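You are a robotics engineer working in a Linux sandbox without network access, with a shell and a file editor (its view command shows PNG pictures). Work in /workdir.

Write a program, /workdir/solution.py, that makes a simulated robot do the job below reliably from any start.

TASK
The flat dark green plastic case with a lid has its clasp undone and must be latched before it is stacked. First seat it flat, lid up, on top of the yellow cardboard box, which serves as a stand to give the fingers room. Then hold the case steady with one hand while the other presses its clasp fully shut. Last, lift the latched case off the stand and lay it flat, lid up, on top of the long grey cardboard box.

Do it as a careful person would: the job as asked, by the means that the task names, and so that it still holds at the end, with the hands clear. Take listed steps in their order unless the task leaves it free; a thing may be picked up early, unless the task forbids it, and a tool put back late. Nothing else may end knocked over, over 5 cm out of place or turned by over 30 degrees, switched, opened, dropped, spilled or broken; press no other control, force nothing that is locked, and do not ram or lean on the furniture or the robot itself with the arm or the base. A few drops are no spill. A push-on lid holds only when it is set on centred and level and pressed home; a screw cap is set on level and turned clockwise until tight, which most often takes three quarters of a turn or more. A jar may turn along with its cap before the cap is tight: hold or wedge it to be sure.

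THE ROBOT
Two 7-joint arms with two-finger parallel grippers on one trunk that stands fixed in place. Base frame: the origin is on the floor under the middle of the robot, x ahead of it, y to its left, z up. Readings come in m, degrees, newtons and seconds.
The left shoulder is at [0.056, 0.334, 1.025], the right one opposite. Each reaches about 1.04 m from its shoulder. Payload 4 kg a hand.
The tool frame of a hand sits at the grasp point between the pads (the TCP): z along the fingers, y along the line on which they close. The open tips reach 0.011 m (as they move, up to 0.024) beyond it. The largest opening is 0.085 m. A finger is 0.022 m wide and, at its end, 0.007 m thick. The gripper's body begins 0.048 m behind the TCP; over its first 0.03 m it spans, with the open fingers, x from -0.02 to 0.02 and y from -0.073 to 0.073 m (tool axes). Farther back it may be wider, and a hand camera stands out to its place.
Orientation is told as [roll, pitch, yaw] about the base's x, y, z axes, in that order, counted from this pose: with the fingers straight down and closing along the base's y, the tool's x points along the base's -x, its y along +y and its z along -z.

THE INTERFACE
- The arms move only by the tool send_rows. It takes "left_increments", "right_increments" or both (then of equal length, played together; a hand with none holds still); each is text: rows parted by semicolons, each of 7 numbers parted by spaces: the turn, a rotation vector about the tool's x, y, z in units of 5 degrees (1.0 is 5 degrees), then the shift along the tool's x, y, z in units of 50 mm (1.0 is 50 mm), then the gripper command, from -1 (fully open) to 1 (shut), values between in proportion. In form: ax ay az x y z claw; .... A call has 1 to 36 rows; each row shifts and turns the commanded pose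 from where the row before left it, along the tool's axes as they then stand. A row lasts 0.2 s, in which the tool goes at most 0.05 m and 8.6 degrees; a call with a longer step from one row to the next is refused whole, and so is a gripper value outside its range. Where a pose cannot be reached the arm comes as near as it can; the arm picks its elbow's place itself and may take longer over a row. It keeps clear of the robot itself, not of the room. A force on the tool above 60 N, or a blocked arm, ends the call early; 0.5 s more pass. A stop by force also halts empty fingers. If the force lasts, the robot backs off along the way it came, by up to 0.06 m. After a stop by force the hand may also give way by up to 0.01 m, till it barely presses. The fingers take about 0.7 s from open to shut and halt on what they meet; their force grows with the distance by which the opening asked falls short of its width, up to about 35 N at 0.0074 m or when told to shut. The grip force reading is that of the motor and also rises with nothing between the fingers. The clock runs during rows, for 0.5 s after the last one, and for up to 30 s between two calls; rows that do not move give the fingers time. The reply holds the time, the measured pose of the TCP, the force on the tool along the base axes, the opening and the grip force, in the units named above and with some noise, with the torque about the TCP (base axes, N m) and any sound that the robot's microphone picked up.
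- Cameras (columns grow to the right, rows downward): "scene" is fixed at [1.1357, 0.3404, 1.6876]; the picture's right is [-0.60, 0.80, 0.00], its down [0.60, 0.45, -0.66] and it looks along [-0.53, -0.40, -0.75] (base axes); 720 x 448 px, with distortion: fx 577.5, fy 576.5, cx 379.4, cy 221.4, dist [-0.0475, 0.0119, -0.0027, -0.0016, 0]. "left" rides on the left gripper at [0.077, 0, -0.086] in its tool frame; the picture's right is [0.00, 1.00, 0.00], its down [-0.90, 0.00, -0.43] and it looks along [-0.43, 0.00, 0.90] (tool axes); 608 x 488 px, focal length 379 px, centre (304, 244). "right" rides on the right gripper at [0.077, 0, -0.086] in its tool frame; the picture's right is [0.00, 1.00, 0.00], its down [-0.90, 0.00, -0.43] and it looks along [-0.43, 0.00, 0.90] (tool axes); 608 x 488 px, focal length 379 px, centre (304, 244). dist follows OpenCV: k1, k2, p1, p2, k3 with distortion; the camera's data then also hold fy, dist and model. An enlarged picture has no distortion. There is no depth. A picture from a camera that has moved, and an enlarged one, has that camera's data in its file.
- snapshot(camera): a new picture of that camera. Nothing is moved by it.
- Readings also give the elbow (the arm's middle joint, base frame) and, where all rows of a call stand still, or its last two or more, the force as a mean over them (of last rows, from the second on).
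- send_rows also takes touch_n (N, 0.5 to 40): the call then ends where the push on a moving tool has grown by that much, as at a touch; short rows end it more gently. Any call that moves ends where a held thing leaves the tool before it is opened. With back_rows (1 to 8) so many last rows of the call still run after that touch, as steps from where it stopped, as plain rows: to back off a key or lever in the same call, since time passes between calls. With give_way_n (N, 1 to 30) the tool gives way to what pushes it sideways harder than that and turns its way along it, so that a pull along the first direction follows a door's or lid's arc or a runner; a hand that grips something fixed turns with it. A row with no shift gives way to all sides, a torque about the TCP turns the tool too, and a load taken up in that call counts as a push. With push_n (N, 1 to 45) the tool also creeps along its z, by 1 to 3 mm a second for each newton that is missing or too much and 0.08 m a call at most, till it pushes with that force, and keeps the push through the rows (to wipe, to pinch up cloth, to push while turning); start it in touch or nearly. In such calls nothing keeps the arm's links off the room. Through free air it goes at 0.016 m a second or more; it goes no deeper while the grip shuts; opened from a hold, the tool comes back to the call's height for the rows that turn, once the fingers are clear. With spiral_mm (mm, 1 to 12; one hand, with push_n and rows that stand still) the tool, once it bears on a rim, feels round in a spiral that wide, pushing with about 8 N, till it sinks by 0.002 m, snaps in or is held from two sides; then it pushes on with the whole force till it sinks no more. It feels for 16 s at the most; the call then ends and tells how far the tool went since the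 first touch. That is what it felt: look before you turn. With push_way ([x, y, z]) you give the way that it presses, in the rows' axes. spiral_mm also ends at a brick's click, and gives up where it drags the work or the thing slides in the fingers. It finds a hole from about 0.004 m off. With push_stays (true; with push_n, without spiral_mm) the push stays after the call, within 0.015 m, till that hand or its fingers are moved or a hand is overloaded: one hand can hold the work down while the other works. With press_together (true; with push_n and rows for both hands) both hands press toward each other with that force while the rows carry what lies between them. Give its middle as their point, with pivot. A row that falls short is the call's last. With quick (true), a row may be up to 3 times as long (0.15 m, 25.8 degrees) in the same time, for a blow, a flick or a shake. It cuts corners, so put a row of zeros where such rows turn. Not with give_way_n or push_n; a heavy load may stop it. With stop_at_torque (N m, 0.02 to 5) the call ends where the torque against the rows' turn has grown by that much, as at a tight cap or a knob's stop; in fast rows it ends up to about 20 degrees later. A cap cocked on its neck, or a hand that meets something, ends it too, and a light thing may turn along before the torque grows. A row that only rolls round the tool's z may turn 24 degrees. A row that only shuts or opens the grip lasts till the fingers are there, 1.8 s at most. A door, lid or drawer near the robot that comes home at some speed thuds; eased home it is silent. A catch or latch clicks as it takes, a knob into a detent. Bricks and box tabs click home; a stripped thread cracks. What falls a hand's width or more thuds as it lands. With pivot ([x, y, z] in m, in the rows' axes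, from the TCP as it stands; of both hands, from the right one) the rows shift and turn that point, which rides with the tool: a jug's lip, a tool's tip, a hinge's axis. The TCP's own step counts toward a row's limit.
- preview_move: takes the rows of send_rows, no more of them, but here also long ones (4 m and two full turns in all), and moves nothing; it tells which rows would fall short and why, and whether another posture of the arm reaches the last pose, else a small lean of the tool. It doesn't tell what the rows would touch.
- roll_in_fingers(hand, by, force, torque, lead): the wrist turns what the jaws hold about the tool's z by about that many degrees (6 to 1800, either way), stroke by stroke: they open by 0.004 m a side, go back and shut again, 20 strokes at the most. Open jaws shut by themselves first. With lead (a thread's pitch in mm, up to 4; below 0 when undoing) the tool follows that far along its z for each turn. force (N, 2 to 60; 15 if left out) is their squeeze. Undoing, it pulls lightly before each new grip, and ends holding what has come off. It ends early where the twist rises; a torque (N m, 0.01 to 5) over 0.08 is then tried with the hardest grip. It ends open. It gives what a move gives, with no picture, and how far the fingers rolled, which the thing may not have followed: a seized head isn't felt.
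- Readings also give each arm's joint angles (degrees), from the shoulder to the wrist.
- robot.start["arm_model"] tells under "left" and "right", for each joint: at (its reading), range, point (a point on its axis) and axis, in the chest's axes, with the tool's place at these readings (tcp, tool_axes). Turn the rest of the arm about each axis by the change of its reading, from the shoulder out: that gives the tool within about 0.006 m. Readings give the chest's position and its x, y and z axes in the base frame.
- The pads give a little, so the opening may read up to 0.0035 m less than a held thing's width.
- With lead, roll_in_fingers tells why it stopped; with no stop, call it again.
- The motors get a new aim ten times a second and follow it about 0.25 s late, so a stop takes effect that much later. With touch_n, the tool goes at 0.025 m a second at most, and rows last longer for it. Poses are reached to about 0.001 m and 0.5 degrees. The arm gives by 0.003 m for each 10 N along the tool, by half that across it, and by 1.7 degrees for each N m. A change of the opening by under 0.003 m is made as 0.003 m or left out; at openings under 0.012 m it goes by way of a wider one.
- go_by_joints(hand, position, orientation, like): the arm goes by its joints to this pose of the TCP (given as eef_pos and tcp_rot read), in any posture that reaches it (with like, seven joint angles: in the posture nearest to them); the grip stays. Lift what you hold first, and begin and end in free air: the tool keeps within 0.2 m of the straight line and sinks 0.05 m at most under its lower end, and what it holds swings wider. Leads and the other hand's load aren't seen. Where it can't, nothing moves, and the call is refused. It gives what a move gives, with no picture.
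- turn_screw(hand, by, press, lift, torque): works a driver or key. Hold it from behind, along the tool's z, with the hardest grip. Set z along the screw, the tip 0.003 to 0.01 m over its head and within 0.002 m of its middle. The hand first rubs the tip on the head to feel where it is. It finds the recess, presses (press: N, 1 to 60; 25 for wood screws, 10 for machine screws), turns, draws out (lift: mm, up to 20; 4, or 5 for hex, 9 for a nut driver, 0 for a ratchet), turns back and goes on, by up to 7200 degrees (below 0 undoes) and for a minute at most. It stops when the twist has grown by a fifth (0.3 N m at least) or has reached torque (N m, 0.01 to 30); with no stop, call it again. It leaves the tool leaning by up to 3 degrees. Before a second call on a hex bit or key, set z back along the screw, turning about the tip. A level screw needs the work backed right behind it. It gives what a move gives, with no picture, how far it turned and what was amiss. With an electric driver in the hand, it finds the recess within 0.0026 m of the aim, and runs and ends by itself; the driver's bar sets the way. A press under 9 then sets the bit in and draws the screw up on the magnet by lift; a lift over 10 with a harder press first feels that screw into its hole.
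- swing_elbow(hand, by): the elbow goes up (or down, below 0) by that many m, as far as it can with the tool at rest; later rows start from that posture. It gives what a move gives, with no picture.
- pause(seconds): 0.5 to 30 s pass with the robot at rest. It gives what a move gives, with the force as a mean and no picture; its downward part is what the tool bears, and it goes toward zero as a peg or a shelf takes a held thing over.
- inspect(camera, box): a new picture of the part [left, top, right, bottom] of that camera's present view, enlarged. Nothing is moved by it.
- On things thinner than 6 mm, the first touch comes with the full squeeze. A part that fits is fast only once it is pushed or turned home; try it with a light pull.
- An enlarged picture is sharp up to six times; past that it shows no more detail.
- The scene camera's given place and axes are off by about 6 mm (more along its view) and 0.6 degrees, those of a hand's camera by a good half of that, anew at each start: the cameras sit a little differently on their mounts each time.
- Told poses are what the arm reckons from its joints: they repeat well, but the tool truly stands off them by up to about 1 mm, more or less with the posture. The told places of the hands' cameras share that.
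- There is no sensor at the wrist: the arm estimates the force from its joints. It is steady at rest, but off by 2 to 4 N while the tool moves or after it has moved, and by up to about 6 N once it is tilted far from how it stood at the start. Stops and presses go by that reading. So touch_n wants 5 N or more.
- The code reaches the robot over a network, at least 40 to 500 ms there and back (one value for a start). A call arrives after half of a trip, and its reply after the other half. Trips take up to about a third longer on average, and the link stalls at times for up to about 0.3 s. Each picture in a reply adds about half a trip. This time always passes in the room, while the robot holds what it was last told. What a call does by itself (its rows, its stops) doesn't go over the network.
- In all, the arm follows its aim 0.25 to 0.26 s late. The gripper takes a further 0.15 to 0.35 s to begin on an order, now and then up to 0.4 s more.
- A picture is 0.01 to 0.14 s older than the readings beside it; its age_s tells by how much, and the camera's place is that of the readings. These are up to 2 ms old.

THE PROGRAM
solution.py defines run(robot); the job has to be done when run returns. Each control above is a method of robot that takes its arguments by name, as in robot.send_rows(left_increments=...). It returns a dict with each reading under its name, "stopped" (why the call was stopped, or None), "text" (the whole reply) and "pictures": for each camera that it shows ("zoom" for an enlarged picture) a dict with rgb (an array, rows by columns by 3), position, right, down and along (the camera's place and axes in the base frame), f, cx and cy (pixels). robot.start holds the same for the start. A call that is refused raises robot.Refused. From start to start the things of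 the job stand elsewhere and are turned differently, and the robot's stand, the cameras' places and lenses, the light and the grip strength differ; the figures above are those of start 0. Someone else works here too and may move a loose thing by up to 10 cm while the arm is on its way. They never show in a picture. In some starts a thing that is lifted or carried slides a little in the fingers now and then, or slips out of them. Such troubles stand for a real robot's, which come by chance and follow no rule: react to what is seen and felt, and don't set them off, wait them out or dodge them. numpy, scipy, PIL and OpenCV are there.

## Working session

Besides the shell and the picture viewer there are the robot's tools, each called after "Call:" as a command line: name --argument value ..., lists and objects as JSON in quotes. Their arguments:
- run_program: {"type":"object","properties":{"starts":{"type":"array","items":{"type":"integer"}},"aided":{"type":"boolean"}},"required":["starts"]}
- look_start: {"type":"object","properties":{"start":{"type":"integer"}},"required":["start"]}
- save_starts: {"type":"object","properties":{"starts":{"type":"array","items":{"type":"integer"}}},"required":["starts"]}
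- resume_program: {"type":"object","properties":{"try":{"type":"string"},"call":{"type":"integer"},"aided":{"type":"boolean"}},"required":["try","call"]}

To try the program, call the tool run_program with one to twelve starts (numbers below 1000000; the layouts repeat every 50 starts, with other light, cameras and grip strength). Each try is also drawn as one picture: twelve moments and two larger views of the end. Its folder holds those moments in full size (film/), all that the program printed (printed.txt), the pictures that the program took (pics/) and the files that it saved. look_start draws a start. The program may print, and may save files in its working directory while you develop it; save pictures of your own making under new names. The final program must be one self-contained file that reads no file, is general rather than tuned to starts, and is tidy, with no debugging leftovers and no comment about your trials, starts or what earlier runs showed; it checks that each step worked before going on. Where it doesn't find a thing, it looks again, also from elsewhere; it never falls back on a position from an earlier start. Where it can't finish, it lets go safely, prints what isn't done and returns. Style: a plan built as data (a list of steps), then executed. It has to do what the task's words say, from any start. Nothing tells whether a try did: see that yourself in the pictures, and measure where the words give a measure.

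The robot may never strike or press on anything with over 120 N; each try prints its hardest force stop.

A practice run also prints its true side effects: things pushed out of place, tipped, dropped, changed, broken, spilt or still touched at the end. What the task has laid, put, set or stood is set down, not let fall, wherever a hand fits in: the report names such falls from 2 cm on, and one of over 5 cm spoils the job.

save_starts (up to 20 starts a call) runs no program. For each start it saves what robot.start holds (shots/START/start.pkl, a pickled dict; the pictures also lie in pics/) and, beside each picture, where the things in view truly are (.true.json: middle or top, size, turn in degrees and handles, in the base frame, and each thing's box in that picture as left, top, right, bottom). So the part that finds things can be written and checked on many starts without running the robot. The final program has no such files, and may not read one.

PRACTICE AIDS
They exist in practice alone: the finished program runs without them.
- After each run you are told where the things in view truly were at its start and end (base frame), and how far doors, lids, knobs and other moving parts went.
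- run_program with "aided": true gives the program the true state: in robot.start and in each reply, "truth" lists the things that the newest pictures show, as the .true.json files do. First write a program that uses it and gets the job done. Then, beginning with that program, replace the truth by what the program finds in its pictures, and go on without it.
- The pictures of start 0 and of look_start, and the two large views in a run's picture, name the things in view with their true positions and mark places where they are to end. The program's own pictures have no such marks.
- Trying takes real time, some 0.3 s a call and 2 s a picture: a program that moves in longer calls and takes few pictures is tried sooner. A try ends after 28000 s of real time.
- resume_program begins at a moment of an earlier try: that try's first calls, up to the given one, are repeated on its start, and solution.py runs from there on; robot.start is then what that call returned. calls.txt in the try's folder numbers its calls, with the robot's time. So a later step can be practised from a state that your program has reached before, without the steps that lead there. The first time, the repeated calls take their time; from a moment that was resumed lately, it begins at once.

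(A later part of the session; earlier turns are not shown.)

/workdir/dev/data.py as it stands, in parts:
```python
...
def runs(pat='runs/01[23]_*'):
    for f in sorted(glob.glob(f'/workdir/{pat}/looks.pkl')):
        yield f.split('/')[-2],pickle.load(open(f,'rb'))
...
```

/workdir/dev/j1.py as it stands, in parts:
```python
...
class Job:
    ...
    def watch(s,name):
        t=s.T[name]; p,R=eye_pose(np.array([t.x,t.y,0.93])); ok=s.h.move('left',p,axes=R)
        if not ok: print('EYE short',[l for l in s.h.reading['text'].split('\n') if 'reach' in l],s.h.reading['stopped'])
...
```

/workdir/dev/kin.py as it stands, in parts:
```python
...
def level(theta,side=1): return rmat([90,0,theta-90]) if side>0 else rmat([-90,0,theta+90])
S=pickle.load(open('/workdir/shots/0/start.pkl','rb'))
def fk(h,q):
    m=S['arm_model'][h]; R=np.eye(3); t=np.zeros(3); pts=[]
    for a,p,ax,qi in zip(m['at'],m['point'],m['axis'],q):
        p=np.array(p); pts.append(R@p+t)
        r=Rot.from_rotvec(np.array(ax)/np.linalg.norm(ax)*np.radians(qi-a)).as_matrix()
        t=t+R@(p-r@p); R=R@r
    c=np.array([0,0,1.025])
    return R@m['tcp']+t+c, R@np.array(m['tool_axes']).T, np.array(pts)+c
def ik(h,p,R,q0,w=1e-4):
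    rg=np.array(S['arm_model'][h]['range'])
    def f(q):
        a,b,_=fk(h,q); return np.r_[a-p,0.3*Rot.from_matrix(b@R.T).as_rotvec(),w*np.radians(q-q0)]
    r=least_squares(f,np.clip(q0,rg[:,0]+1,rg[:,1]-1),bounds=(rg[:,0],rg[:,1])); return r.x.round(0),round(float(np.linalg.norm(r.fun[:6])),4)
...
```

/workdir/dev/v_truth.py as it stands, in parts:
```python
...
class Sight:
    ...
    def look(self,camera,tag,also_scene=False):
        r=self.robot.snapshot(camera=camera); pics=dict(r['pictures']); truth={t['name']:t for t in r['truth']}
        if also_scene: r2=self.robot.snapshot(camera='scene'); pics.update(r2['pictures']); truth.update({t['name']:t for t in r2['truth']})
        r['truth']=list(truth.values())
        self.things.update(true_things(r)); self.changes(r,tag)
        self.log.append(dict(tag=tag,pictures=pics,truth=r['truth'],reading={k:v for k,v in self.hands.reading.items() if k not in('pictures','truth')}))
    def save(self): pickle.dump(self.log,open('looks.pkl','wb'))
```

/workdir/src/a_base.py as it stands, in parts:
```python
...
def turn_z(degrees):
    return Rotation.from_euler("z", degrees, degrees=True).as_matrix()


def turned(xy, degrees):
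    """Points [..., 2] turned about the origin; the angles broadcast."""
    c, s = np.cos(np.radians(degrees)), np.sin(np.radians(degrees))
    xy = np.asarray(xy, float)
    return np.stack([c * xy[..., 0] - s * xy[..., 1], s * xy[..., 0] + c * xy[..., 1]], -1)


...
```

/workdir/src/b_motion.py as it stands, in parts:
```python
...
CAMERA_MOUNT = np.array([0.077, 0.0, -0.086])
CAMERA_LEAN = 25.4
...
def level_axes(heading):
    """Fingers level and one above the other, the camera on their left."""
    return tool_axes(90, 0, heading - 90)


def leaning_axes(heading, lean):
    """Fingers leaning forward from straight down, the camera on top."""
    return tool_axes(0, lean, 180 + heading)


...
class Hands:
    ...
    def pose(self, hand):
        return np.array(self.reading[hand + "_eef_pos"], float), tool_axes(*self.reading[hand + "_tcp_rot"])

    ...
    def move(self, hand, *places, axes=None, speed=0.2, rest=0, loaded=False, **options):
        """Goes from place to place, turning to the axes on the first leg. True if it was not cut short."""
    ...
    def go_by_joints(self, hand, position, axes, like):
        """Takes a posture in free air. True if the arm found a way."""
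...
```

View /workdir/dev/a.png

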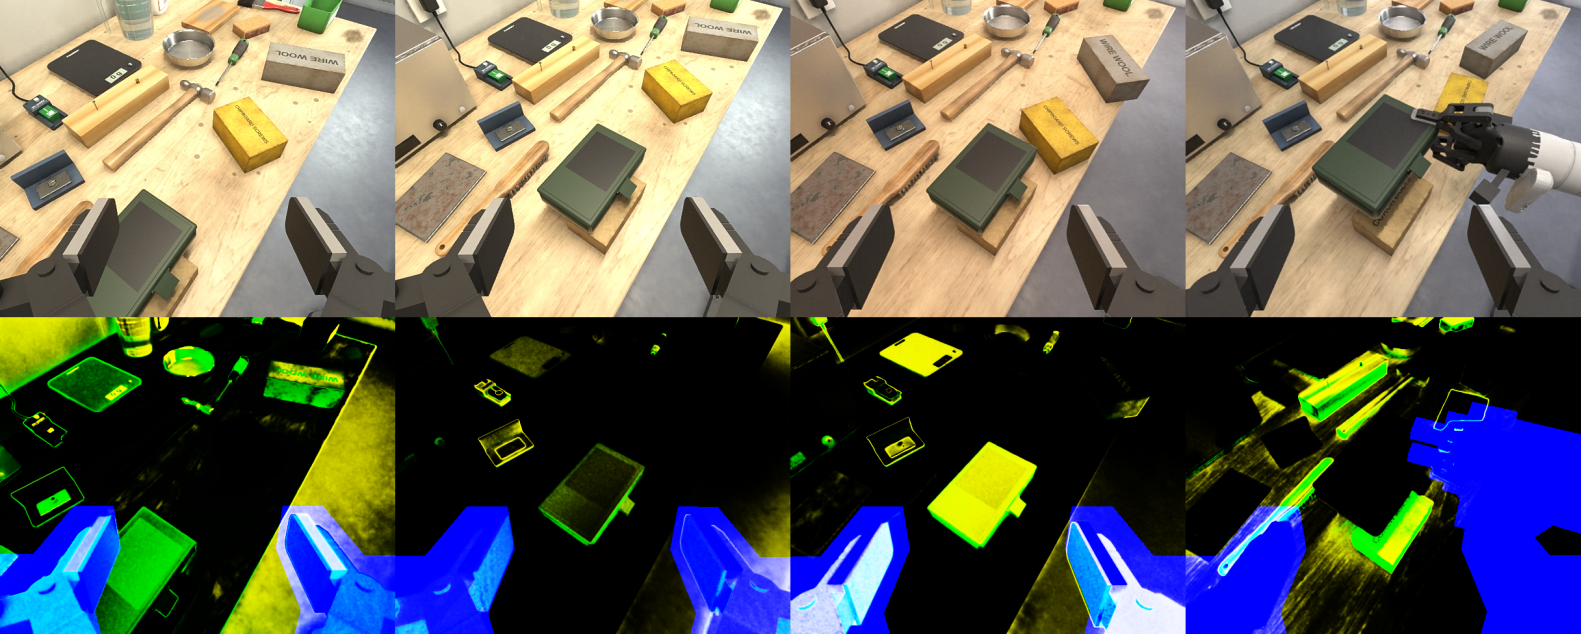

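```bash
cd /workdir; cat > dev/x2.py <<'EOF'
def eye2(target,heading,elevation=60,distance=.42):
    axes=leaning_axes(heading,90-elevation+CAMERA_LEAN+4)
    camera=target-distance*np.append(turned([np.cos(np.radians(elevation)),0],heading),-np.sin(np.radians(elevation)))
    return camera-axes@CAMERA_MOUNT,axes
def run(robot):
    j=Job(robot); h=j.h
    def see(tag,*a):
        p,R=eye2(*a); ok=h.move('left',p,axes=R)
        if not ok or np.linalg.norm(h.pose('left')[0]-p)>.005: print(tag,'short',[l[40:170] for l in h.reading['text'].split('\n') if 'reach' in l])
        j.v.look('left',tag)
    see('survey',np.array([.72,.12,.93]),-55,58,.46)
    print(h.go_by_joints('right',[0.70,-0.30,1.25],level_axes(5),[5,25,0,115,0,-50,90]),h.reading['right_joint angles'])
    c=j.T['case']; t=np.array([c.x,c.y,.93])
    see('calA',t,-75); see('calB',t,-30,70,.38); see('calC',t,20)
    j.watch('case'); j.v.look('left','case')
    h.move('right',[0.55,-0.62,1.15],axes=level_axes(-35))
    j.watch('yellow'); j.v.look('left','yellow-target')
    j.watch('grey'); j.v.look('left','grey-target')
    j.v.save()
EOF
cat src/a_base.py src/b_motion.py src/c_plan.py dev/v_truth.py dev/j1.py dev/x2.py > solution.py
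python3 - <<'EOF'
import sys; sys.path.insert(0,'/workdir/dev')
from kin import *
Q=[np.array(pickle.load(open(f'/workdir/shots/{i}/start.pkl','rb'))['right_joint angles']) for i in range(30)]
for p,hd in [([.66,-.1,1.12],5),([.70,-.30,1.25],5),([.70,-.30,1.2],5),([.72,-.2,1.25],10),([.62,-.5,1.25],-20),([.7,-.3,1.3],5)]:
    q,e=ik('right',np.array(p),level(hd),np.array([20,25,0,115,-10,-50,90.])); dip=[];dev=[]
    for q0 in Q:
        P=np.array([fk('right',q0+(q-q0)*s)[0] for s in np.linspace(0,1,21)]); dip.append(min(P[0,2],P[-1,2])-P[:,2].min())
        d=(P[-1]-P[0])/np.linalg.norm(P[-1]-P[0]); r=P-P[0]; dev.append(np.linalg.norm(r-np.outer(r@d,d),axis=1).max())
    print(p,q,e,np.max(dip).round(3),np.max(dev).round(3))
EOF
```

```text
[0.66, -0.1, 1.12] [ 35.  29.   1. 122. -33. -65. 105.] 0.0 0.076 0.204
[0.7, -0.3, 1.25] [  5.  11.   6. 116.   9. -37.  82.] 0.0 0.044 0.132
[0.7, -0.3, 1.2] [  5.  16.   6. 121.   8. -47.  83.] 0.0 0.068 0.142
[0.72, -0.2, 1.25] [ 14.  15.   3. 111.  -2. -35.  91.] 0.0 0.045 0.129
[0.62, -0.5, 1.25] [  2.   4.  17. 125.  -9. -38.  96.] 0.0 0.047 0.18
[0.7, -0.3, 1.3] [  5.   7.   6. 110.  11. -28.  79.] 0.0 0.025 0.126
```

Call:
run_program --starts '[3,7,8,9,12,13,14,15,16,17,18,19]' --aided true

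```text
start 3: the program ran to its end; ended at 40 s after 16 calls; force stops 0; side effects: none; picture: runs/014_start3/film.png
truly, at the start (base frame, m): green parts case middle [0.719, 0.215, 0.93], turned -90.0 degrees; chipboard screw box middle [0.709, -0.112, 0.89], turned 151.0 degrees; green case clasp middle [0.655, 0.215, 0.949], turned to 70.0 degrees (shut 0.0, open 80.0); wire wool box middle [0.699, -0.393, 0.891], turned 18.0 degrees; coach bolt box middle [0.68, 0.235, 0.887], turned -90.0 degrees; green case lid middle [0.72, 0.215, 0.95], turned to -0.0 degrees (shut 0.0, open 170.0)
truly, at the end (base frame, m): green parts case middle [0.719, 0.215, 0.93], turned -90.0 degrees; chipboard screw box middle [0.709, -0.112, 0.89], turned 151.0 degrees; green case clasp middle [0.655, 0.215, 0.949], turned to 70.0 degrees (shut 0.0, open 80.0); wire wool box middle [0.699, -0.393, 0.891], turned 18.0 degrees; spent battery tub middle [0.76, -0.69, 0.895], turned -90.0 degrees; hammer middle [0.898, -0.04, 0.876], turned -93.0 degrees; cross screwdriver middle [0.875, -0.33, 0.875], turned 98.0 degrees
truly, parts that move: green case clasp turns from 0 (shut) to 80 (open) degrees: 70 at the start, 70 to 70 on the way, 70 at the end; green case lid turns from 0 (shut) to 170 (open) degrees: -0 at the start, -0 to -0 on the way, -0 at the end
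True [-7.7, 11.3, -9.4, 115.4, 5.7, -36.5, 87.1]
EYE short ['left hand out of reach, approached as far as the arm can: row 6 (row 6: joint 1 at its end (1 is at the shoulder); short by 0.009 m and 0.0 degrees)'] None

start 7: the program ran to its end; ended at 36 s after 16 calls; force stops 0; side effects: none; picture: runs/014_start7/film.png
truly, at the start (base frame, m): green parts case middle [0.769, 0.215, 0.93], turned -90.0 degrees; chipboard screw box middle [0.719, 0.029, 0.89], turned 151.0 degrees; green case clasp middle [0.705, 0.215, 0.949], turned to 70.0 degrees (shut 0.0, open 80.0); wire wool box middle [0.704, -0.254, 0.891], turned 136.0 degrees
truly, at the end (base frame, m): green parts case middle [0.769, 0.215, 0.93], turned -90.0 degrees; chipboard screw box middle [0.719, 0.029, 0.89], turned 151.0 degrees; green case clasp middle [0.705, 0.215, 0.949], turned to 70.0 degrees (shut 0.0, open 80.0); wire wool box middle [0.704, -0.254, 0.891], turned 136.0 degrees; spent battery tub middle [0.81, -0.69, 0.895], turned -90.0 degrees; green case lid middle [0.77, 0.215, 0.95], turned to -0.0 degrees (shut 0.0, open 170.0)
truly, parts that move: green case clasp turns from 0 (shut) to 80 (open) degrees: 70 at the start, 70 to 70 on the way, 70 at the end; green case lid turns from 0 (shut) to 170 (open) degrees: -0 at the start, -0 to -0 on the way, -0 at the end
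True [-8.8, 11.5, -10.5, 115.5, 6.4, -36.8, 87.2]
calA short ['r as the arm can: row 5 (row 5: joint 4 at its end (1 is at the shoulder); short by 0.005 m and 1.0 degrees)']

start 8: the program ran to its end; ended at 32 s after 16 calls; force stops 0; side effects: none; picture: runs/014_start8/film.png
truly, at the start (base frame, m): green parts case middle [0.669, 0.215, 0.93], turned -90.0 degrees; chipboard screw box middle [0.665, -0.077, 0.89], turned 149.0 degrees; green case clasp middle [0.605, 0.215, 0.949], turned to 70.0 degrees (shut 0.0, open 80.0); wire wool box middle [0.664, -0.271, 0.891], turned -96.0 degrees; green case lid middle [0.67, 0.215, 0.95], turned to -0.0 degrees (shut 0.0, open 170.0); coach bolt box middle [0.63, 0.235, 0.887], turned -90.0 degrees; big nut middle [0.6, 0.53, 0.864], turned -50.0 degrees; long bolt middle [0.642, 0.581, 0.865], turned 20.0 degrees; wire brush middle [0.806, 0.32, 0.88], turned -88.0 degrees; hammer middle [0.848, -0.04, 0.876], turned -93.0 degrees
truly, at the end (base frame, m): green parts case middle [0.669, 0.215, 0.93], turned -90.0 degrees; chipboard screw box middle [0.665, -0.077, 0.89], turned 149.0 degrees; green case clasp middle [0.605, 0.215, 0.949], turned to 70.0 degrees (shut 0.0, open 80.0); wire wool box middle [0.664, -0.271, 0.891], turned -96.0 degrees; spent battery tub middle [0.71, -0.69, 0.895], turned -90.0 degrees; hammer middle [0.848, -0.04, 0.876], turned -93.0 degrees; green case lid middle [0.67, 0.215, 0.95], turned to -0.0 degrees (shut 0.0, open 170.0); sanding block middle [0.865, -0.525, 0.875], turned -114.0 degrees
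truly, parts that move: green case clasp turns from 0 (shut) to 80 (open) degrees: 70 at the start, 70 to 70 on the way, 70 at the end; green case lid turns from 0 (shut) to 170 (open) degrees: -0 at the start, -0 to -0 on the way, -0 at the end
True [-8.4, 11.3, -10.0, 115.4, 6.4, -36.6, 86.9]

start 9: the program ran to its end; ended at 36 s after 16 calls; force stops 0; side effects: none; picture: runs/014_start9/film.png
truly, at the start (base frame, m): green parts case middle [0.719, 0.215, 0.93], turned -90.0 degrees; chipboard screw box middle [0.693, -0.059, 0.89], turned 101.0 degrees; green case clasp middle [0.655, 0.215, 0.949], turned to 70.0 degrees (shut 0.0, open 80.0); wire wool box middle [0.71, -0.322, 0.891], turned -100.0 degrees; coach bolt box middle [0.68, 0.235, 0.887], turned -90.0 degrees; green case lid middle [0.72, 0.215, 0.95], turned to -0.0 degrees (shut 0.0, open 170.0)
truly, at the end (base frame, m): green parts case middle [0.719, 0.215, 0.93], turned -90.0 degrees; chipboard screw box middle [0.693, -0.059, 0.89], turned 101.0 degrees; green case clasp middle [0.655, 0.215, 0.949], turned to 70.0 degrees (shut 0.0, open 80.0); wire wool box middle [0.71, -0.322, 0.891], turned -100.0 degrees; spent battery tub middle [0.76, -0.69, 0.895], turned -90.0 degrees; hammer middle [0.898, -0.04, 0.876], turned -93.0 degrees; cross screwdriver middle [0.875, -0.33, 0.875], turned 98.0 degrees
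truly, parts that move: green case clasp turns from 0 (shut) to 80 (open) degrees: 70 at the start, 70 to 70 on the way, 70 at the end; green case lid turns from 0 (shut) to 170 (open) degrees: -0 at the start, -0 to -0 on the way, -0 at the end
True [-8.1, 11.3, -9.8, 115.4, 5.8, -36.5, 87.5]

start 12: the program ran to its end; ended at 34 s after 16 calls; force stops 0; side effects: none; picture: runs/014_start12/film.png
truly, at the start (base frame, m): green parts case middle [0.669, 0.215, 0.93], turned -90.0 degrees; chipboard screw box middle [0.59, -0.08, 0.89], turned -73.0 degrees; green case clasp middle [0.605, 0.215, 0.949], turned to 70.0 degrees (shut 0.0, open 80.0); wire wool box middle [0.639, -0.415, 0.891], turned -89.0 degrees; green case lid middle [0.67, 0.215, 0.95], turned to -0.0 degrees (shut 0.0, open 170.0); coach bolt box middle [0.63, 0.235, 0.887], turned -90.0 degrees; big nut middle [0.6, 0.53, 0.864], turned -50.0 degrees
truly, at the end (base frame, m): green parts case middle [0.669, 0.215, 0.93], turned -90.0 degrees; chipboard screw box middle [0.59, -0.08, 0.89], turned -73.0 degrees; green case clasp middle [0.605, 0.215, 0.949], turned to 70.0 degrees (shut 0.0, open 80.0); wire wool box middle [0.639, -0.415, 0.891], turned -89.0 degrees; spent battery tub middle [0.71, -0.69, 0.895], turned -90.0 degrees; sanding block middle [0.865, -0.525, 0.875], turned -114.0 degrees; cross screwdriver middle [0.825, -0.33, 0.875], turned 98.0 degrees
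truly, parts that move: green case clasp turns from 0 (shut) to 80 (open) degrees: 70 at the start, 70 to 70 on the way, 70 at the end; green case lid turns from 0 (shut) to 170 (open) degrees: -0 at the start, -0 to -0 on the way, -0 at the end
True [-6.0, 11.2, -7.3, 115.7, 6.5, -36.9, 86.1]

start 13: the program ran to its end; ended at 17 s after 16 calls; force stops 0; side effects: none; picture: runs/014_start13/film.png
truly, at the start (base frame, m): green parts case middle [0.719, 0.265, 0.93], turned -90.0 degrees; chipboard screw box middle [0.725, -0.036, 0.89], turned -78.0 degrees; green case clasp middle [0.655, 0.265, 0.949], turned to 70.0 degrees (shut 0.0, open 80.0); wire wool box middle [0.739, -0.283, 0.891], turned 53.0 degrees; green case lid middle [0.72, 0.265, 0.95], turned to -0.0 degrees (shut 0.0, open 170.0); coach bolt box middle [0.68, 0.285, 0.887], turned -90.0 degrees; big nut middle [0.65, 0.58, 0.864], turned -50.0 degrees; long bolt middle [0.692, 0.631, 0.865], turned 20.0 degrees; big nut middle [0.742, 0.605, 0.864], turned -70.0 degrees; big nut middle [0.76, 0.585, 0.864], turned -90.0 degrees; wire brush middle [0.856, 0.37, 0.88], turned -88.0 degrees; long bolt middle [0.747, 0.668, 0.865], turned -138.0 degrees
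truly, at the end (base frame, m): green parts case middle [0.719, 0.265, 0.93], turned -90.0 degrees; chipboard screw box middle [0.725, -0.036, 0.89], turned -78.0 degrees; green case clasp middle [0.655, 0.265, 0.949], turned to 70.0 degrees (shut 0.0, open 80.0); wire wool box middle [0.739, -0.283, 0.891], turned 53.0 degrees; green case lid middle [0.72, 0.265, 0.95], turned to -0.0 degrees (shut 0.0, open 170.0); coach bolt box middle [0.68, 0.285, 0.887], turned -90.0 degrees; spent battery tub middle [0.76, -0.64, 0.895], turned -90.0 degrees; big nut middle [0.65, 0.58, 0.864], turned -50.0 degrees; wire brush middle [0.856, 0.37, 0.88], turned -88.0 degrees; big nut middle [0.76, 0.585, 0.864], turned -90.0 degrees; big nut middle [0.742, 0.605, 0.864], turned -70.0 degrees
truly, parts that move: green case clasp turns from 0 (shut) to 80 (open) degrees: 70 at the start, 70 to 70 on the way, 70 at the end; green case lid turns from 0 (shut) to 170 (open) degrees: -0 at the start, -0 to -0 on the way, -0 at the end
survey short ['r as the arm can: row 6 (row 6: joint 6, 7 at its end (1 is at the shoulder); short by 0.005 m and 3.0 degrees)']
True [-7.0, 11.3, -8.4, 115.6, 6.4, -37.1, 86.8]
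calA short ['r as the arm can: row 1 (row 1: joint 6, 7 at its end (1 is at the shoulder); short by 0.009 m and 4.0 degrees)']
calB short ['r as the arm can: row 1 (row 1: joint 6, 7 at its end (1 is at the shoulder); short by 0.004 m and 4.0 degrees)']
calC short ['r as the arm can: row 1 (row 1: joint 6, 7 at its end (1 is at the shoulder); short by 0.004 m and 2.0 degrees)']
EYE short ['left hand out of reach, approached as far as the arm can: row 1 (row 1: joint 6, 7 at its end (1 is at the shoulder); short by 0.006 m and 4.0 degrees)'] None
EYE short ['left hand out of reach, approached as far as the arm can: row 1 (row 1: joint 6, 7 at its end (1 is at the shoulder); short by 0.011 m and 4.0 degrees)'] None
EYE short ['left hand out of reach, approached as far as the arm can: row 1 (row 1: joint 6, 7 at its end (1 is at the shoulder); short by 0.021 m and 4.0 degrees)'] None

start 14: the program ran to its end; ended at 42 s after 16 calls; force stops 0; side effects: none; picture: runs/014_start14/film.png
truly, at the start (base frame, m): green parts case middle [0.769, 0.265, 0.93], turned -90.0 degrees; chipboard screw box middle [0.71, 0.05, 0.89], turned 160.0 degrees; green case clasp middle [0.705, 0.265, 0.949], turned to 70.0 degrees (shut 0.0, open 80.0); wire wool box middle [0.707, -0.199, 0.891], turned 137.0 degrees
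truly, at the end (base frame, m): green parts case middle [0.769, 0.265, 0.93], turned -90.0 degrees; chipboard screw box middle [0.71, 0.05, 0.89], turned 160.0 degrees; green case clasp middle [0.705, 0.265, 0.949], turned to 70.0 degrees (shut 0.0, open 80.0); wire wool box middle [0.707, -0.199, 0.891], turned 137.0 degrees; spent battery tub middle [0.81, -0.64, 0.895], turned -90.0 degrees; green case lid middle [0.77, 0.265, 0.95], turned to -0.0 degrees (shut 0.0, open 170.0)
truly, parts that move: green case clasp turns from 0 (shut) to 80 (open) degrees: 70 at the start, 70 to 70 on the way, 70 at the end; green case lid turns from 0 (shut) to 170 (open) degrees: -0 at the start, -0 to -0 on the way, -0 at the end
True [-7.5, 11.1, -9.1, 115.4, 6.0, -36.1, 86.9]
calA short ['r as the arm can: row 5 (row 5: the arm is stretched; short by 0.003 m and 0.0 degrees)']

start 15: the program ran to its end; ended at 30 s after 16 calls; force stops 0; side effects: none; picture: runs/014_start15/film.png
truly, at the start (base frame, m): green parts case middle [0.769, 0.265, 0.93], turned -90.0 degrees; chipboard screw box middle [0.751, 0.042, 0.89], turned 93.0 degrees; green case clasp middle [0.705, 0.265, 0.949], turned to 70.0 degrees (shut 0.0, open 80.0); wire wool box middle [0.724, -0.169, 0.891], turned -19.0 degrees
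truly, at the end (base frame, m): green parts case middle [0.769, 0.265, 0.93], turned -90.0 degrees; chipboard screw box middle [0.751, 0.042, 0.89], turned 93.0 degrees; green case clasp middle [0.705, 0.265, 0.949], turned to 70.0 degrees (shut 0.0, open 80.0); wire wool box middle [0.724, -0.169, 0.891], turned -19.0 degrees; spent battery tub middle [0.81, -0.64, 0.895], turned -90.0 degrees; green case lid middle [0.77, 0.265, 0.95], turned to -0.0 degrees (shut 0.0, open 170.0); coach bolt box middle [0.73, 0.285, 0.887], turned -90.0 degrees; hammer middle [0.948, 0.01, 0.876], turned -93.0 degrees
truly, parts that move: green case clasp turns from 0 (shut) to 80 (open) degrees: 70 at the start, 70 to 70 on the way, 70 at the end; green case lid turns from 0 (shut) to 170 (open) degrees: -0 at the start, -0 to -0 on the way, -0 at the end; bracket bolt turns from 0 (shut) to 200 (open) degrees: 0 at the start, 0 to 0 on the way, 0 at the end
True [-5.8, 11.0, -7.0, 115.4, 6.7, -36.1, 86.0]
calA short ['r as the arm can: row 6 (row 6: joint 4 at its end (1 is at the shoulder); short by 0.023 m and 3.0 degrees)']

start 16: the program ran to its end; ended at 34 s after 16 calls; force stops 0; side effects: none; picture: runs/014_start16/film.png
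truly, at the start (base frame, m): green parts case middle [0.669, 0.215, 0.93], turned -90.0 degrees; chipboard screw box middle [0.629, -0.119, 0.89], turned -17.0 degrees; green case clasp middle [0.605, 0.215, 0.949], turned to 70.0 degrees (shut 0.0, open 80.0); wire wool box middle [0.641, -0.345, 0.891], turned 172.0 degrees; green case lid middle [0.67, 0.215, 0.95], turned to -0.0 degrees (shut 0.0, open 170.0); coach bolt box middle [0.63, 0.235, 0.887], turned -90.0 degrees
truly, at the end (base frame, m): green parts case middle [0.669, 0.215, 0.93], turned -90.0 degrees; chipboard screw box middle [0.629, -0.119, 0.89], turned -17.0 degrees; green case clasp middle [0.605, 0.215, 0.949], turned to 70.0 degrees (shut 0.0, open 80.0); wire wool box middle [0.641, -0.345, 0.891], turned 172.0 degrees; spent battery tub middle [0.71, -0.69, 0.895], turned -90.0 degrees; sanding block middle [0.865, -0.525, 0.875], turned -114.0 degrees; hammer middle [0.848, -0.04, 0.876], turned -93.0 degrees; cross screwdriver middle [0.825, -0.33, 0.875], turned 98.0 degrees
truly, parts that move: green case clasp turns from 0 (shut) to 80 (open) degrees: 70 at the start, 70 to 70 on the way, 70 at the end; green case lid turns from 0 (shut) to 170 (open) degrees: -0 at the start, -0 to -0 on the way, -0 at the end
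True [-4.5, 11.1, -5.4, 115.7, 7.1, -36.8, 85.4]

start 17: the program ran to its end; ended at 34 s after 16 calls; force stops 0; side effects: none; picture: runs/014_start17/film.png
truly, at the start (base frame, m): green parts case middle [0.769, 0.265, 0.93], turned -90.0 degrees; chipboard screw box middle [0.805, 0.053, 0.89], turned -73.0 degrees; green case clasp middle [0.705, 0.265, 0.949], turned to 70.0 degrees (shut 0.0, open 80.0); wire wool box middle [0.711, -0.199, 0.891], turned 109.0 degrees
truly, at the end (base frame, m): green parts case middle [0.769, 0.265, 0.93], turned -90.0 degrees; chipboard screw box middle [0.805, 0.053, 0.89], turned -73.0 degrees; green case clasp middle [0.705, 0.265, 0.949], turned to 70.0 degrees (shut 0.0, open 80.0); wire wool box middle [0.711, -0.199, 0.891], turned 109.0 degrees; spent battery tub middle [0.81, -0.64, 0.895], turned -90.0 degrees; green case lid middle [0.77, 0.265, 0.95], turned to -0.0 degrees (shut 0.0, open 170.0)
truly, parts that move: green case clasp turns from 0 (shut) to 80 (open) degrees: 70 at the start, 70 to 70 on the way, 70 at the end; green case lid turns from 0 (shut) to 170 (open) degrees: -0 at the start, -0 to -0 on the way, -0 at the end; bracket bolt turns from 0 (shut) to 200 (open) degrees: 0 at the start, 0 to 0 on the way, 0 at the end
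True [-5.6, 11.2, -6.8, 115.5, 6.6, -36.8, 86.0]
calA short ['r as the arm can: row 5 (row 5: joint 4 at its end (1 is at the shoulder); short by 0.003 m and 0.0 degrees)']

start 18: the program ran to its end; ended at 36 s after 16 calls; force stops 0; side effects: none; picture: runs/014_start18/film.png
truly, at the start (base frame, m): green parts case middle [0.719, 0.215, 0.93], turned -90.0 degrees; chipboard screw box middle [0.711, -0.031, 0.89], turned -125.0 degrees; green case clasp middle [0.655, 0.215, 0.949], turned to 70.0 degrees (shut 0.0, open 80.0); wire wool box middle [0.725, -0.38, 0.891], turned -103.0 degrees; green case lid middle [0.72, 0.215, 0.95], turned to -0.0 degrees (shut 0.0, open 170.0); coach bolt box middle [0.68, 0.235, 0.887], turned -90.0 degrees
truly, at the end (base frame, m): green parts case middle [0.719, 0.215, 0.93], turned -90.0 degrees; chipboard screw box middle [0.711, -0.031, 0.89], turned -125.0 degrees; green case clasp middle [0.655, 0.215, 0.949], turned to 70.0 degrees (shut 0.0, open 80.0); wire wool box middle [0.725, -0.38, 0.891], turned -103.0 degrees; spent battery tub middle [0.76, -0.69, 0.895], turned -90.0 degrees; hammer middle [0.898, -0.04, 0.876], turned -93.0 degrees; cross screwdriver middle [0.875, -0.33, 0.875], turned 98.0 degrees
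truly, parts that move: green case clasp turns from 0 (shut) to 80 (open) degrees: 70 at the start, 70 to 70 on the way, 70 at the end; green case lid turns from 0 (shut) to 170 (open) degrees: -0 at the start, -0 to -0 on the way, -0 at the end; bracket bolt turns from 0 (shut) to 200 (open) degrees: 0 at the start, 0 to 0 on the way, 0 at the end
True [-8.8, 11.3, -10.3, 115.3, 6.8, -36.4, 86.8]
EYE short ['left hand out of reach, approached as far as the arm can: row 9 (row 9: joint 1 at its end (1 is at the shoulder); short by 0.038 m and 0.0 degrees)'] None

start 19: the program ran to its end; ended at 35 s after 16 calls; force stops 0; side effects: none; picture: runs/014_start19/film.png
truly, at the start (base frame, m): green parts case middle [0.769, 0.215, 0.93], turned -90.0 degrees; chipboard screw box middle [0.754, 0.001, 0.89], turned 104.0 degrees; green case clasp middle [0.705, 0.215, 0.949], turned to 70.0 degrees (shut 0.0, open 80.0); wire wool box middle [0.782, -0.254, 0.891], turned 91.0 degrees; coach bolt box middle [0.73, 0.235, 0.887], turned -90.0 degrees; green case lid middle [0.77, 0.215, 0.95], turned to -0.0 degrees (shut 0.0, open 170.0)
truly, at the end (base frame, m): green parts case middle [0.769, 0.215, 0.93], turned -90.0 degrees; chipboard screw box middle [0.754, 0.001, 0.89], turned 104.0 degrees; green case clasp middle [0.705, 0.215, 0.949], turned to 70.0 degrees (shut 0.0, open 80.0); wire wool box middle [0.782, -0.254, 0.891], turned 91.0 degrees; spent battery tub middle [0.81, -0.69, 0.895], turned -90.0 degrees; hammer middle [0.948, -0.04, 0.876], turned -93.0 degrees; green case lid middle [0.77, 0.215, 0.95], turned to -0.0 degrees (shut 0.0, open 170.0)
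truly, parts that move: green case clasp turns from 0 (shut) to 80 (open) degrees: 70 at the start, 70 to 70 on the way, 70 at the end; green case lid turns from 0 (shut) to 170 (open) degrees: -0 at the start, -0 to -0 on the way, -0 at the end
True [-6.1, 11.2, -7.2, 115.5, 7.2, -36.6, 85.6]
calA short ['r as the arm can: row 5 (row 5: joint 4 at its end (1 is at the shoulder); short by 0.005 m and 1.0 degrees)']
```

```bash
cd /workdir; python3 - <<'EOF'
import sys; sys.path.insert(0,'dev')
from kin import *
from data import *
print(S['arm_model']['left']['range'])
Q=np.array([pickle.load(open(f'/workdir/shots/{i}/start.pkl','rb'))['left_joint angles'] for i in range(30)]); P=np.array([pickle.load(open(f'/workdir/shots/{i}/start.pkl','rb'))['left_eef_pos'] for i in range(30)])
print(Q.min(0),Q.max(0),P.min(0),P.max(0),Q[13],P[13])
for n,L in runs('runs/014_*'):
    if n.split('start')[1] in('3','13','18','9','12'):
        print(n)
        for l in L[1:]: print('  ',l['tag'].ljust(14),np.round(l['reading']['left_eef_pos'],2),np.round(l['reading']['left_joint angles']).astype(int),np.round(l['reading']['left_elbow'],2))
print('job survey',[np.round(L[1]['reading']['left_joint angles']).astype(int).tolist() for n,L in runs()])
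print('job press',[np.round([l for l in L if l['tag']=='press-above'][0]['reading']['left_joint angles']).astype(int).tolist() for n,L in runs('runs/013_*')])
EOF
```

```text
[[-175.0, 175.0], [-126.0, 126.0], [-175.0, 175.0], [2.0, 145.0], [-175.0, 175.0], [-117.0, 117.0], [-175.0, 175.0]]
[ -58.   -31.  -107.    74.2  -16.8   83.3 -168.1] [131.2  27.2  92.6  89.6  30.5 106.6 167.8] [0.3286 0.1681 1.0822] [0.5032 0.3738 1.1899] [  26.8   22.2   49.8   78.7  -16.8   86.6 -158.2] [0.5032 0.3738 1.0825]
014_start12
   survey         [0.6  0.29 1.21] [-44  19 -27  85 -55  69  92] [0.15 0.43 1.42]
   calA           [0.62 0.38 1.18] [-43  42 -26  51 -42  97  94] [0.26 0.52 1.34]
   calB           [0.57 0.27 1.17] [-35   2 -25 102 -44  45  64] [0.06 0.34 1.44]
   calC           [0.51 0.16 1.18] [-66 -38 -76 103   2  38 -45] [-0.06  0.1   1.36]
   case           [0.57 0.36 1.18] [ 97 -36 101  89 -22  59  77] [0.1  0.57 1.37]
   yellow-target  [0.49 0.06 1.18] [ 91 -13  68 113 -44  29  69] [0.07 0.42 1.44]
   grey-target    [ 0.54 -0.27  1.18] [ 70  29  34  74 -51  28  41] [0.14 0.14 1.39]
014_start13
   survey         [0.53 0.35 1.12] [  18   38   72   62  -51  118 -175] [0.32 0.26 1.35]
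   calA           [0.53 0.35 1.12] [  18   38   72   63  -52  117 -175] [0.32 0.26 1.35]
   calB           [0.53 0.35 1.12] [  18   38   72   63  -52  117 -176] [0.32 0.26 1.35]
   calC           [0.53 0.35 1.12] [  19   39   76   65  -54  117 -175] [0.32 0.25 1.35]
   case           [0.53 0.35 1.12] [  19   39   76   65  -54  117 -175] [0.32 0.25 1.35]
   yellow-target  [0.53 0.35 1.12] [  19   39   76   66  -54  117 -176] [0.32 0.25 1.35]
   grey-target    [0.53 0.35 1.12] [  20   39   78   66  -55  117 -176] [0.32 0.25 1.35]
014_start18
   survey         [0.6  0.29 1.21] [107 -31 105  87 -28  55  75] [0.13 0.53 1.39]
   calA           [0.67 0.38 1.18] [133 -56 117  36 -10  96  78] [0.31 0.57 1.26]
   calB           [0.62 0.27 1.17] [118 -12 120  96 -27  39  52] [0.11 0.39 1.44]
   calC           [0.56 0.16 1.18] [ 95  12  59 101  53  51 -88] [0.06 0.24 1.44]
   case           [0.62 0.36 1.18] [119 -77  48  80  58  78  20] [0.27 0.68 1.12]
   yellow-target  [0.61 0.11 1.18] [136 -66  60  95  70  56 -10] [0.34 0.59 1.2 ]
   grey-target    [ 0.62 -0.17  1.18] [175 -51  92  76  74  41 -27] [0.38 0.34 1.3 ]
014_start3
   survey         [0.6  0.29 1.21] [-32  17  -9  86 -61  73  96] [0.16 0.4  1.43]
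   calA           [0.67 0.38 1.18] [-32  49 -10  34 -53 104  90] [0.33 0.51 1.3 ]
   calB           [0.62 0.27 1.17] [-14   8  -5  95 -43  44  62] [0.11 0.35 1.44]
   calC           [0.56 0.15 1.18] [ 29  10 -22  99  68  66 -97] [0.13 0.3  1.44]
   case           [0.62 0.36 1.18] [106 -46  95  80  -4  58  63] [0.16 0.62 1.32]
   yellow-target  [0.61 0.03 1.18] [140 -28 105  94  -8  25  42] [0.22 0.44 1.4 ]
   grey-target    [ 0.6  -0.18  1.19] [175 -50  91  78  78  42 -32] [0.38 0.34 1.3 ]
014_start9
   survey         [0.6  0.29 1.21] [-30  17  -7  86 -61  74  96] [0.16 0.4  1.43]
   calA           [0.67 0.38 1.18] [-32  49  -8  34 -54 105  90] [0.33 0.5  1.3 ]
   calB           [0.62 0.27 1.17] [-12   8  -3  95 -43  44  62] [0.11 0.35 1.44]
   calC           [0.56 0.16 1.18] [ 31  10 -19 100  68  64 -97] [0.12 0.3  1.44]
   case           [0.62 0.36 1.18] [106 -48  92  81  -1  57  61] [0.16 0.62 1.31]
   yellow-target  [0.59 0.08 1.18] [126 -30  95  98  -7  28  44] [0.19 0.49 1.39]
   grey-target    [ 0.61 -0.18  1.18] [175 -51  91  78  78  42 -31] [0.38 0.34 1.3 ]
job survey [[-51, 26, -60, 90, -36, 44, 76], [-15, 16, -4, 91, -63, 61, 93], [-20, 16, -11, 91, -61, 59, 92], [-22, 16, -14, 91, -60, 58, 91], [-46, 22, -49, 90, -44, 48, 82], [-9, 16, 4, 91, -64, 63, 94], [-53, 28, -63, 89, -32, 44, 73], [0, 16, 15, 91, -68, 66, 95], [-36, 19, -34, 90, -52, 53, 86], [-33, 18, -29, 90, -54, 54, 88], [-29, 17, -24, 90, -56, 56, 89], [-44, 22, -46, 90, -46, 49, 83], [117, -36, 96, 92, -10, 39, 57], [-51, 26, -60, 89, -35, 45, 75], [-44, 22, -47, 90, -45, 49, 82], [-20, 16, -11, 90, -60, 59, 91]]
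job press [[49, 26, 18, 78, -7, 45, -1], [22, 28, -2, 75, -17, 50, 34], [28, 26, 3, 77, -18, 49, 33], [52, 24, 10, 81, 2, 44, -12], [169, -28, 133, 83, 12, 46, 17], [12, 20, -10, 86, -6, 44, 18], [15, 20, -15, 86, -10, 44, 28], [48, 25, 24, 80, -18, 46, 15]]
```

```bash
cd /workdir; cat > dev/x2.py <<'EOF'
def eye2(target,heading,elevation=60,distance=.42):
    axes=leaning_axes(heading,90-elevation+CAMERA_LEAN+4)
    camera=target-distance*np.append(turned([np.cos(np.radians(elevation)),0],heading),-np.sin(np.radians(elevation)))
    return camera-axes@CAMERA_MOUNT,axes
def run(robot):
    j=Job(robot); h=j.h
    def see(tag,p,R):
        ok=h.move('left',p,axes=R)
        if not ok or np.linalg.norm(h.pose('left')[0]-p)>.005: print(tag,'short',[l[40:170] for l in h.reading['text'].split('\n') if 'reach' in l])
        j.v.look('left',tag)
    q=lambda:np.round(h.reading['left_joint angles']).astype(int)
    p,R=eye2(np.array([.72,.12,.93]),-55,58,.46); q0=q()
    print(h.go_by_joints('left',p,R,[-25,16,-5,86,-60,72,95]),q0,q())
    see('survey',p,R)
    h.go_by_joints('right',[0.70,-0.30,1.27],level_axes(5),[5,10,6,114,9,-34,82])
    c=j.T['case']; t=np.array([c.x,c.y,.93])
    R=leaning_axes(-30,33); p=t-0.30*R[:,2]
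    see('calA',p,R); qa=q()
    see('calB',p,R@turn_z(100)); see('calC',p,R@turn_z(190)); qc=q()
    h.move('left',p,axes=R@turn_z(90))
    j.watch('case'); j.v.look('left','case'); qd=q()
    h.move('right',[0.55,-0.62,1.15],axes=level_axes(-35))
    j.watch('yellow'); j.v.look('left','yellow-target')
    j.watch('grey'); j.v.look('left','grey-target'); print(qa,qc,qd,q())
    j.v.save()
EOF
cat src/a_base.py src/b_motion.py src/c_plan.py dev/v_truth.py dev/j1.py dev/x2.py > solution.py
python3 - <<'EOF'
import sys; sys.path.insert(0,'/workdir/dev')
from kin import *
q=np.array([-25,16,-5,86,-60,72,95.])
for i in range(30):
    s=pickle.load(open(f'/workdir/shots/{i}/start.pkl','rb')); q0=np.array(s['left_joint angles'])
    P=np.array([fk('left',q0+(q-q0)*s)[0] for s in np.linspace(0,1,21)]); dip=min(P[0,2],P[-1,2])-P[:,2].min()
    d=(P[-1]-P[0])/np.linalg.norm(P[-1]-P[0]); r=P-P[0]; dev=np.linalg.norm(r-np.outer(r@d,d),axis=1).max()
    if dip>0.01 or dev>0.1 or q0[6]<0 or q0[0]>0: print(i,q0.round(),round(dip,3),round(dev,3))
EOF
```

```text
0 [-45.  24. -74.  80.  23.  92. 153.] 0.019 0.079
1 [ -1.   5. -18.  79.   2.  96. 163.] 0.015 0.057
2 [ -2.   9. -25.  78.   4.  94. 157.] 0.012 0.05
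4 [-24.  18. -62.  82.  16.  90. 143.] 0.011 0.044
5 [  5.   3.  -9.  81.   1.  96. 166.] 0.015 0.06
6 [-40.  20. -83.  74.  20. 102. 142.] 0.036 0.075
7 [ 26.   1.  -4.  80.   0.  98. 150.] 0.019 0.065
13 [  27.   22.   50.   79.  -17.   87. -158.] 0.007 0.046
14 [126. -30.  71.  82.  29. 107. 131.] 0.0 0.123
15 [ 81. -10.  62.  84.   9. 100. 162.] 0.013 0.097
16 [-51.  24. -99.  77.  25. 106. 138.] 0.047 0.098
17 [ -58.   27. -107.   82.   27.  105.  136.] 0.045 0.107
18 [125. -23.  83.  89.  23.  94. 139.] 0.0 0.1
20 [-48.  24. -94.  82.  24.  99. 138.] 0.033 0.083
21 [ 27.  -0.  -1.  81.   0. 100. 152.] 0.022 0.07
22 [131. -31.  76.  87.  30. 100. 128.] 0.0 0.114
24 [  2.   3. -11.  78.   0.  99. 167.] 0.02 0.062
25 [114. -20.  93.  84.  20.  94. 160.] 0.0 0.112
26 [  5.   4. -10.  80.   1.  96. 165.] 0.016 0.06
28 [  17.   15.   29.   82.   -7.   85. -168.] 0.004 0.047
29 [-47.  24. -75.  81.  23.  92. 154.] 0.018 0.08
```

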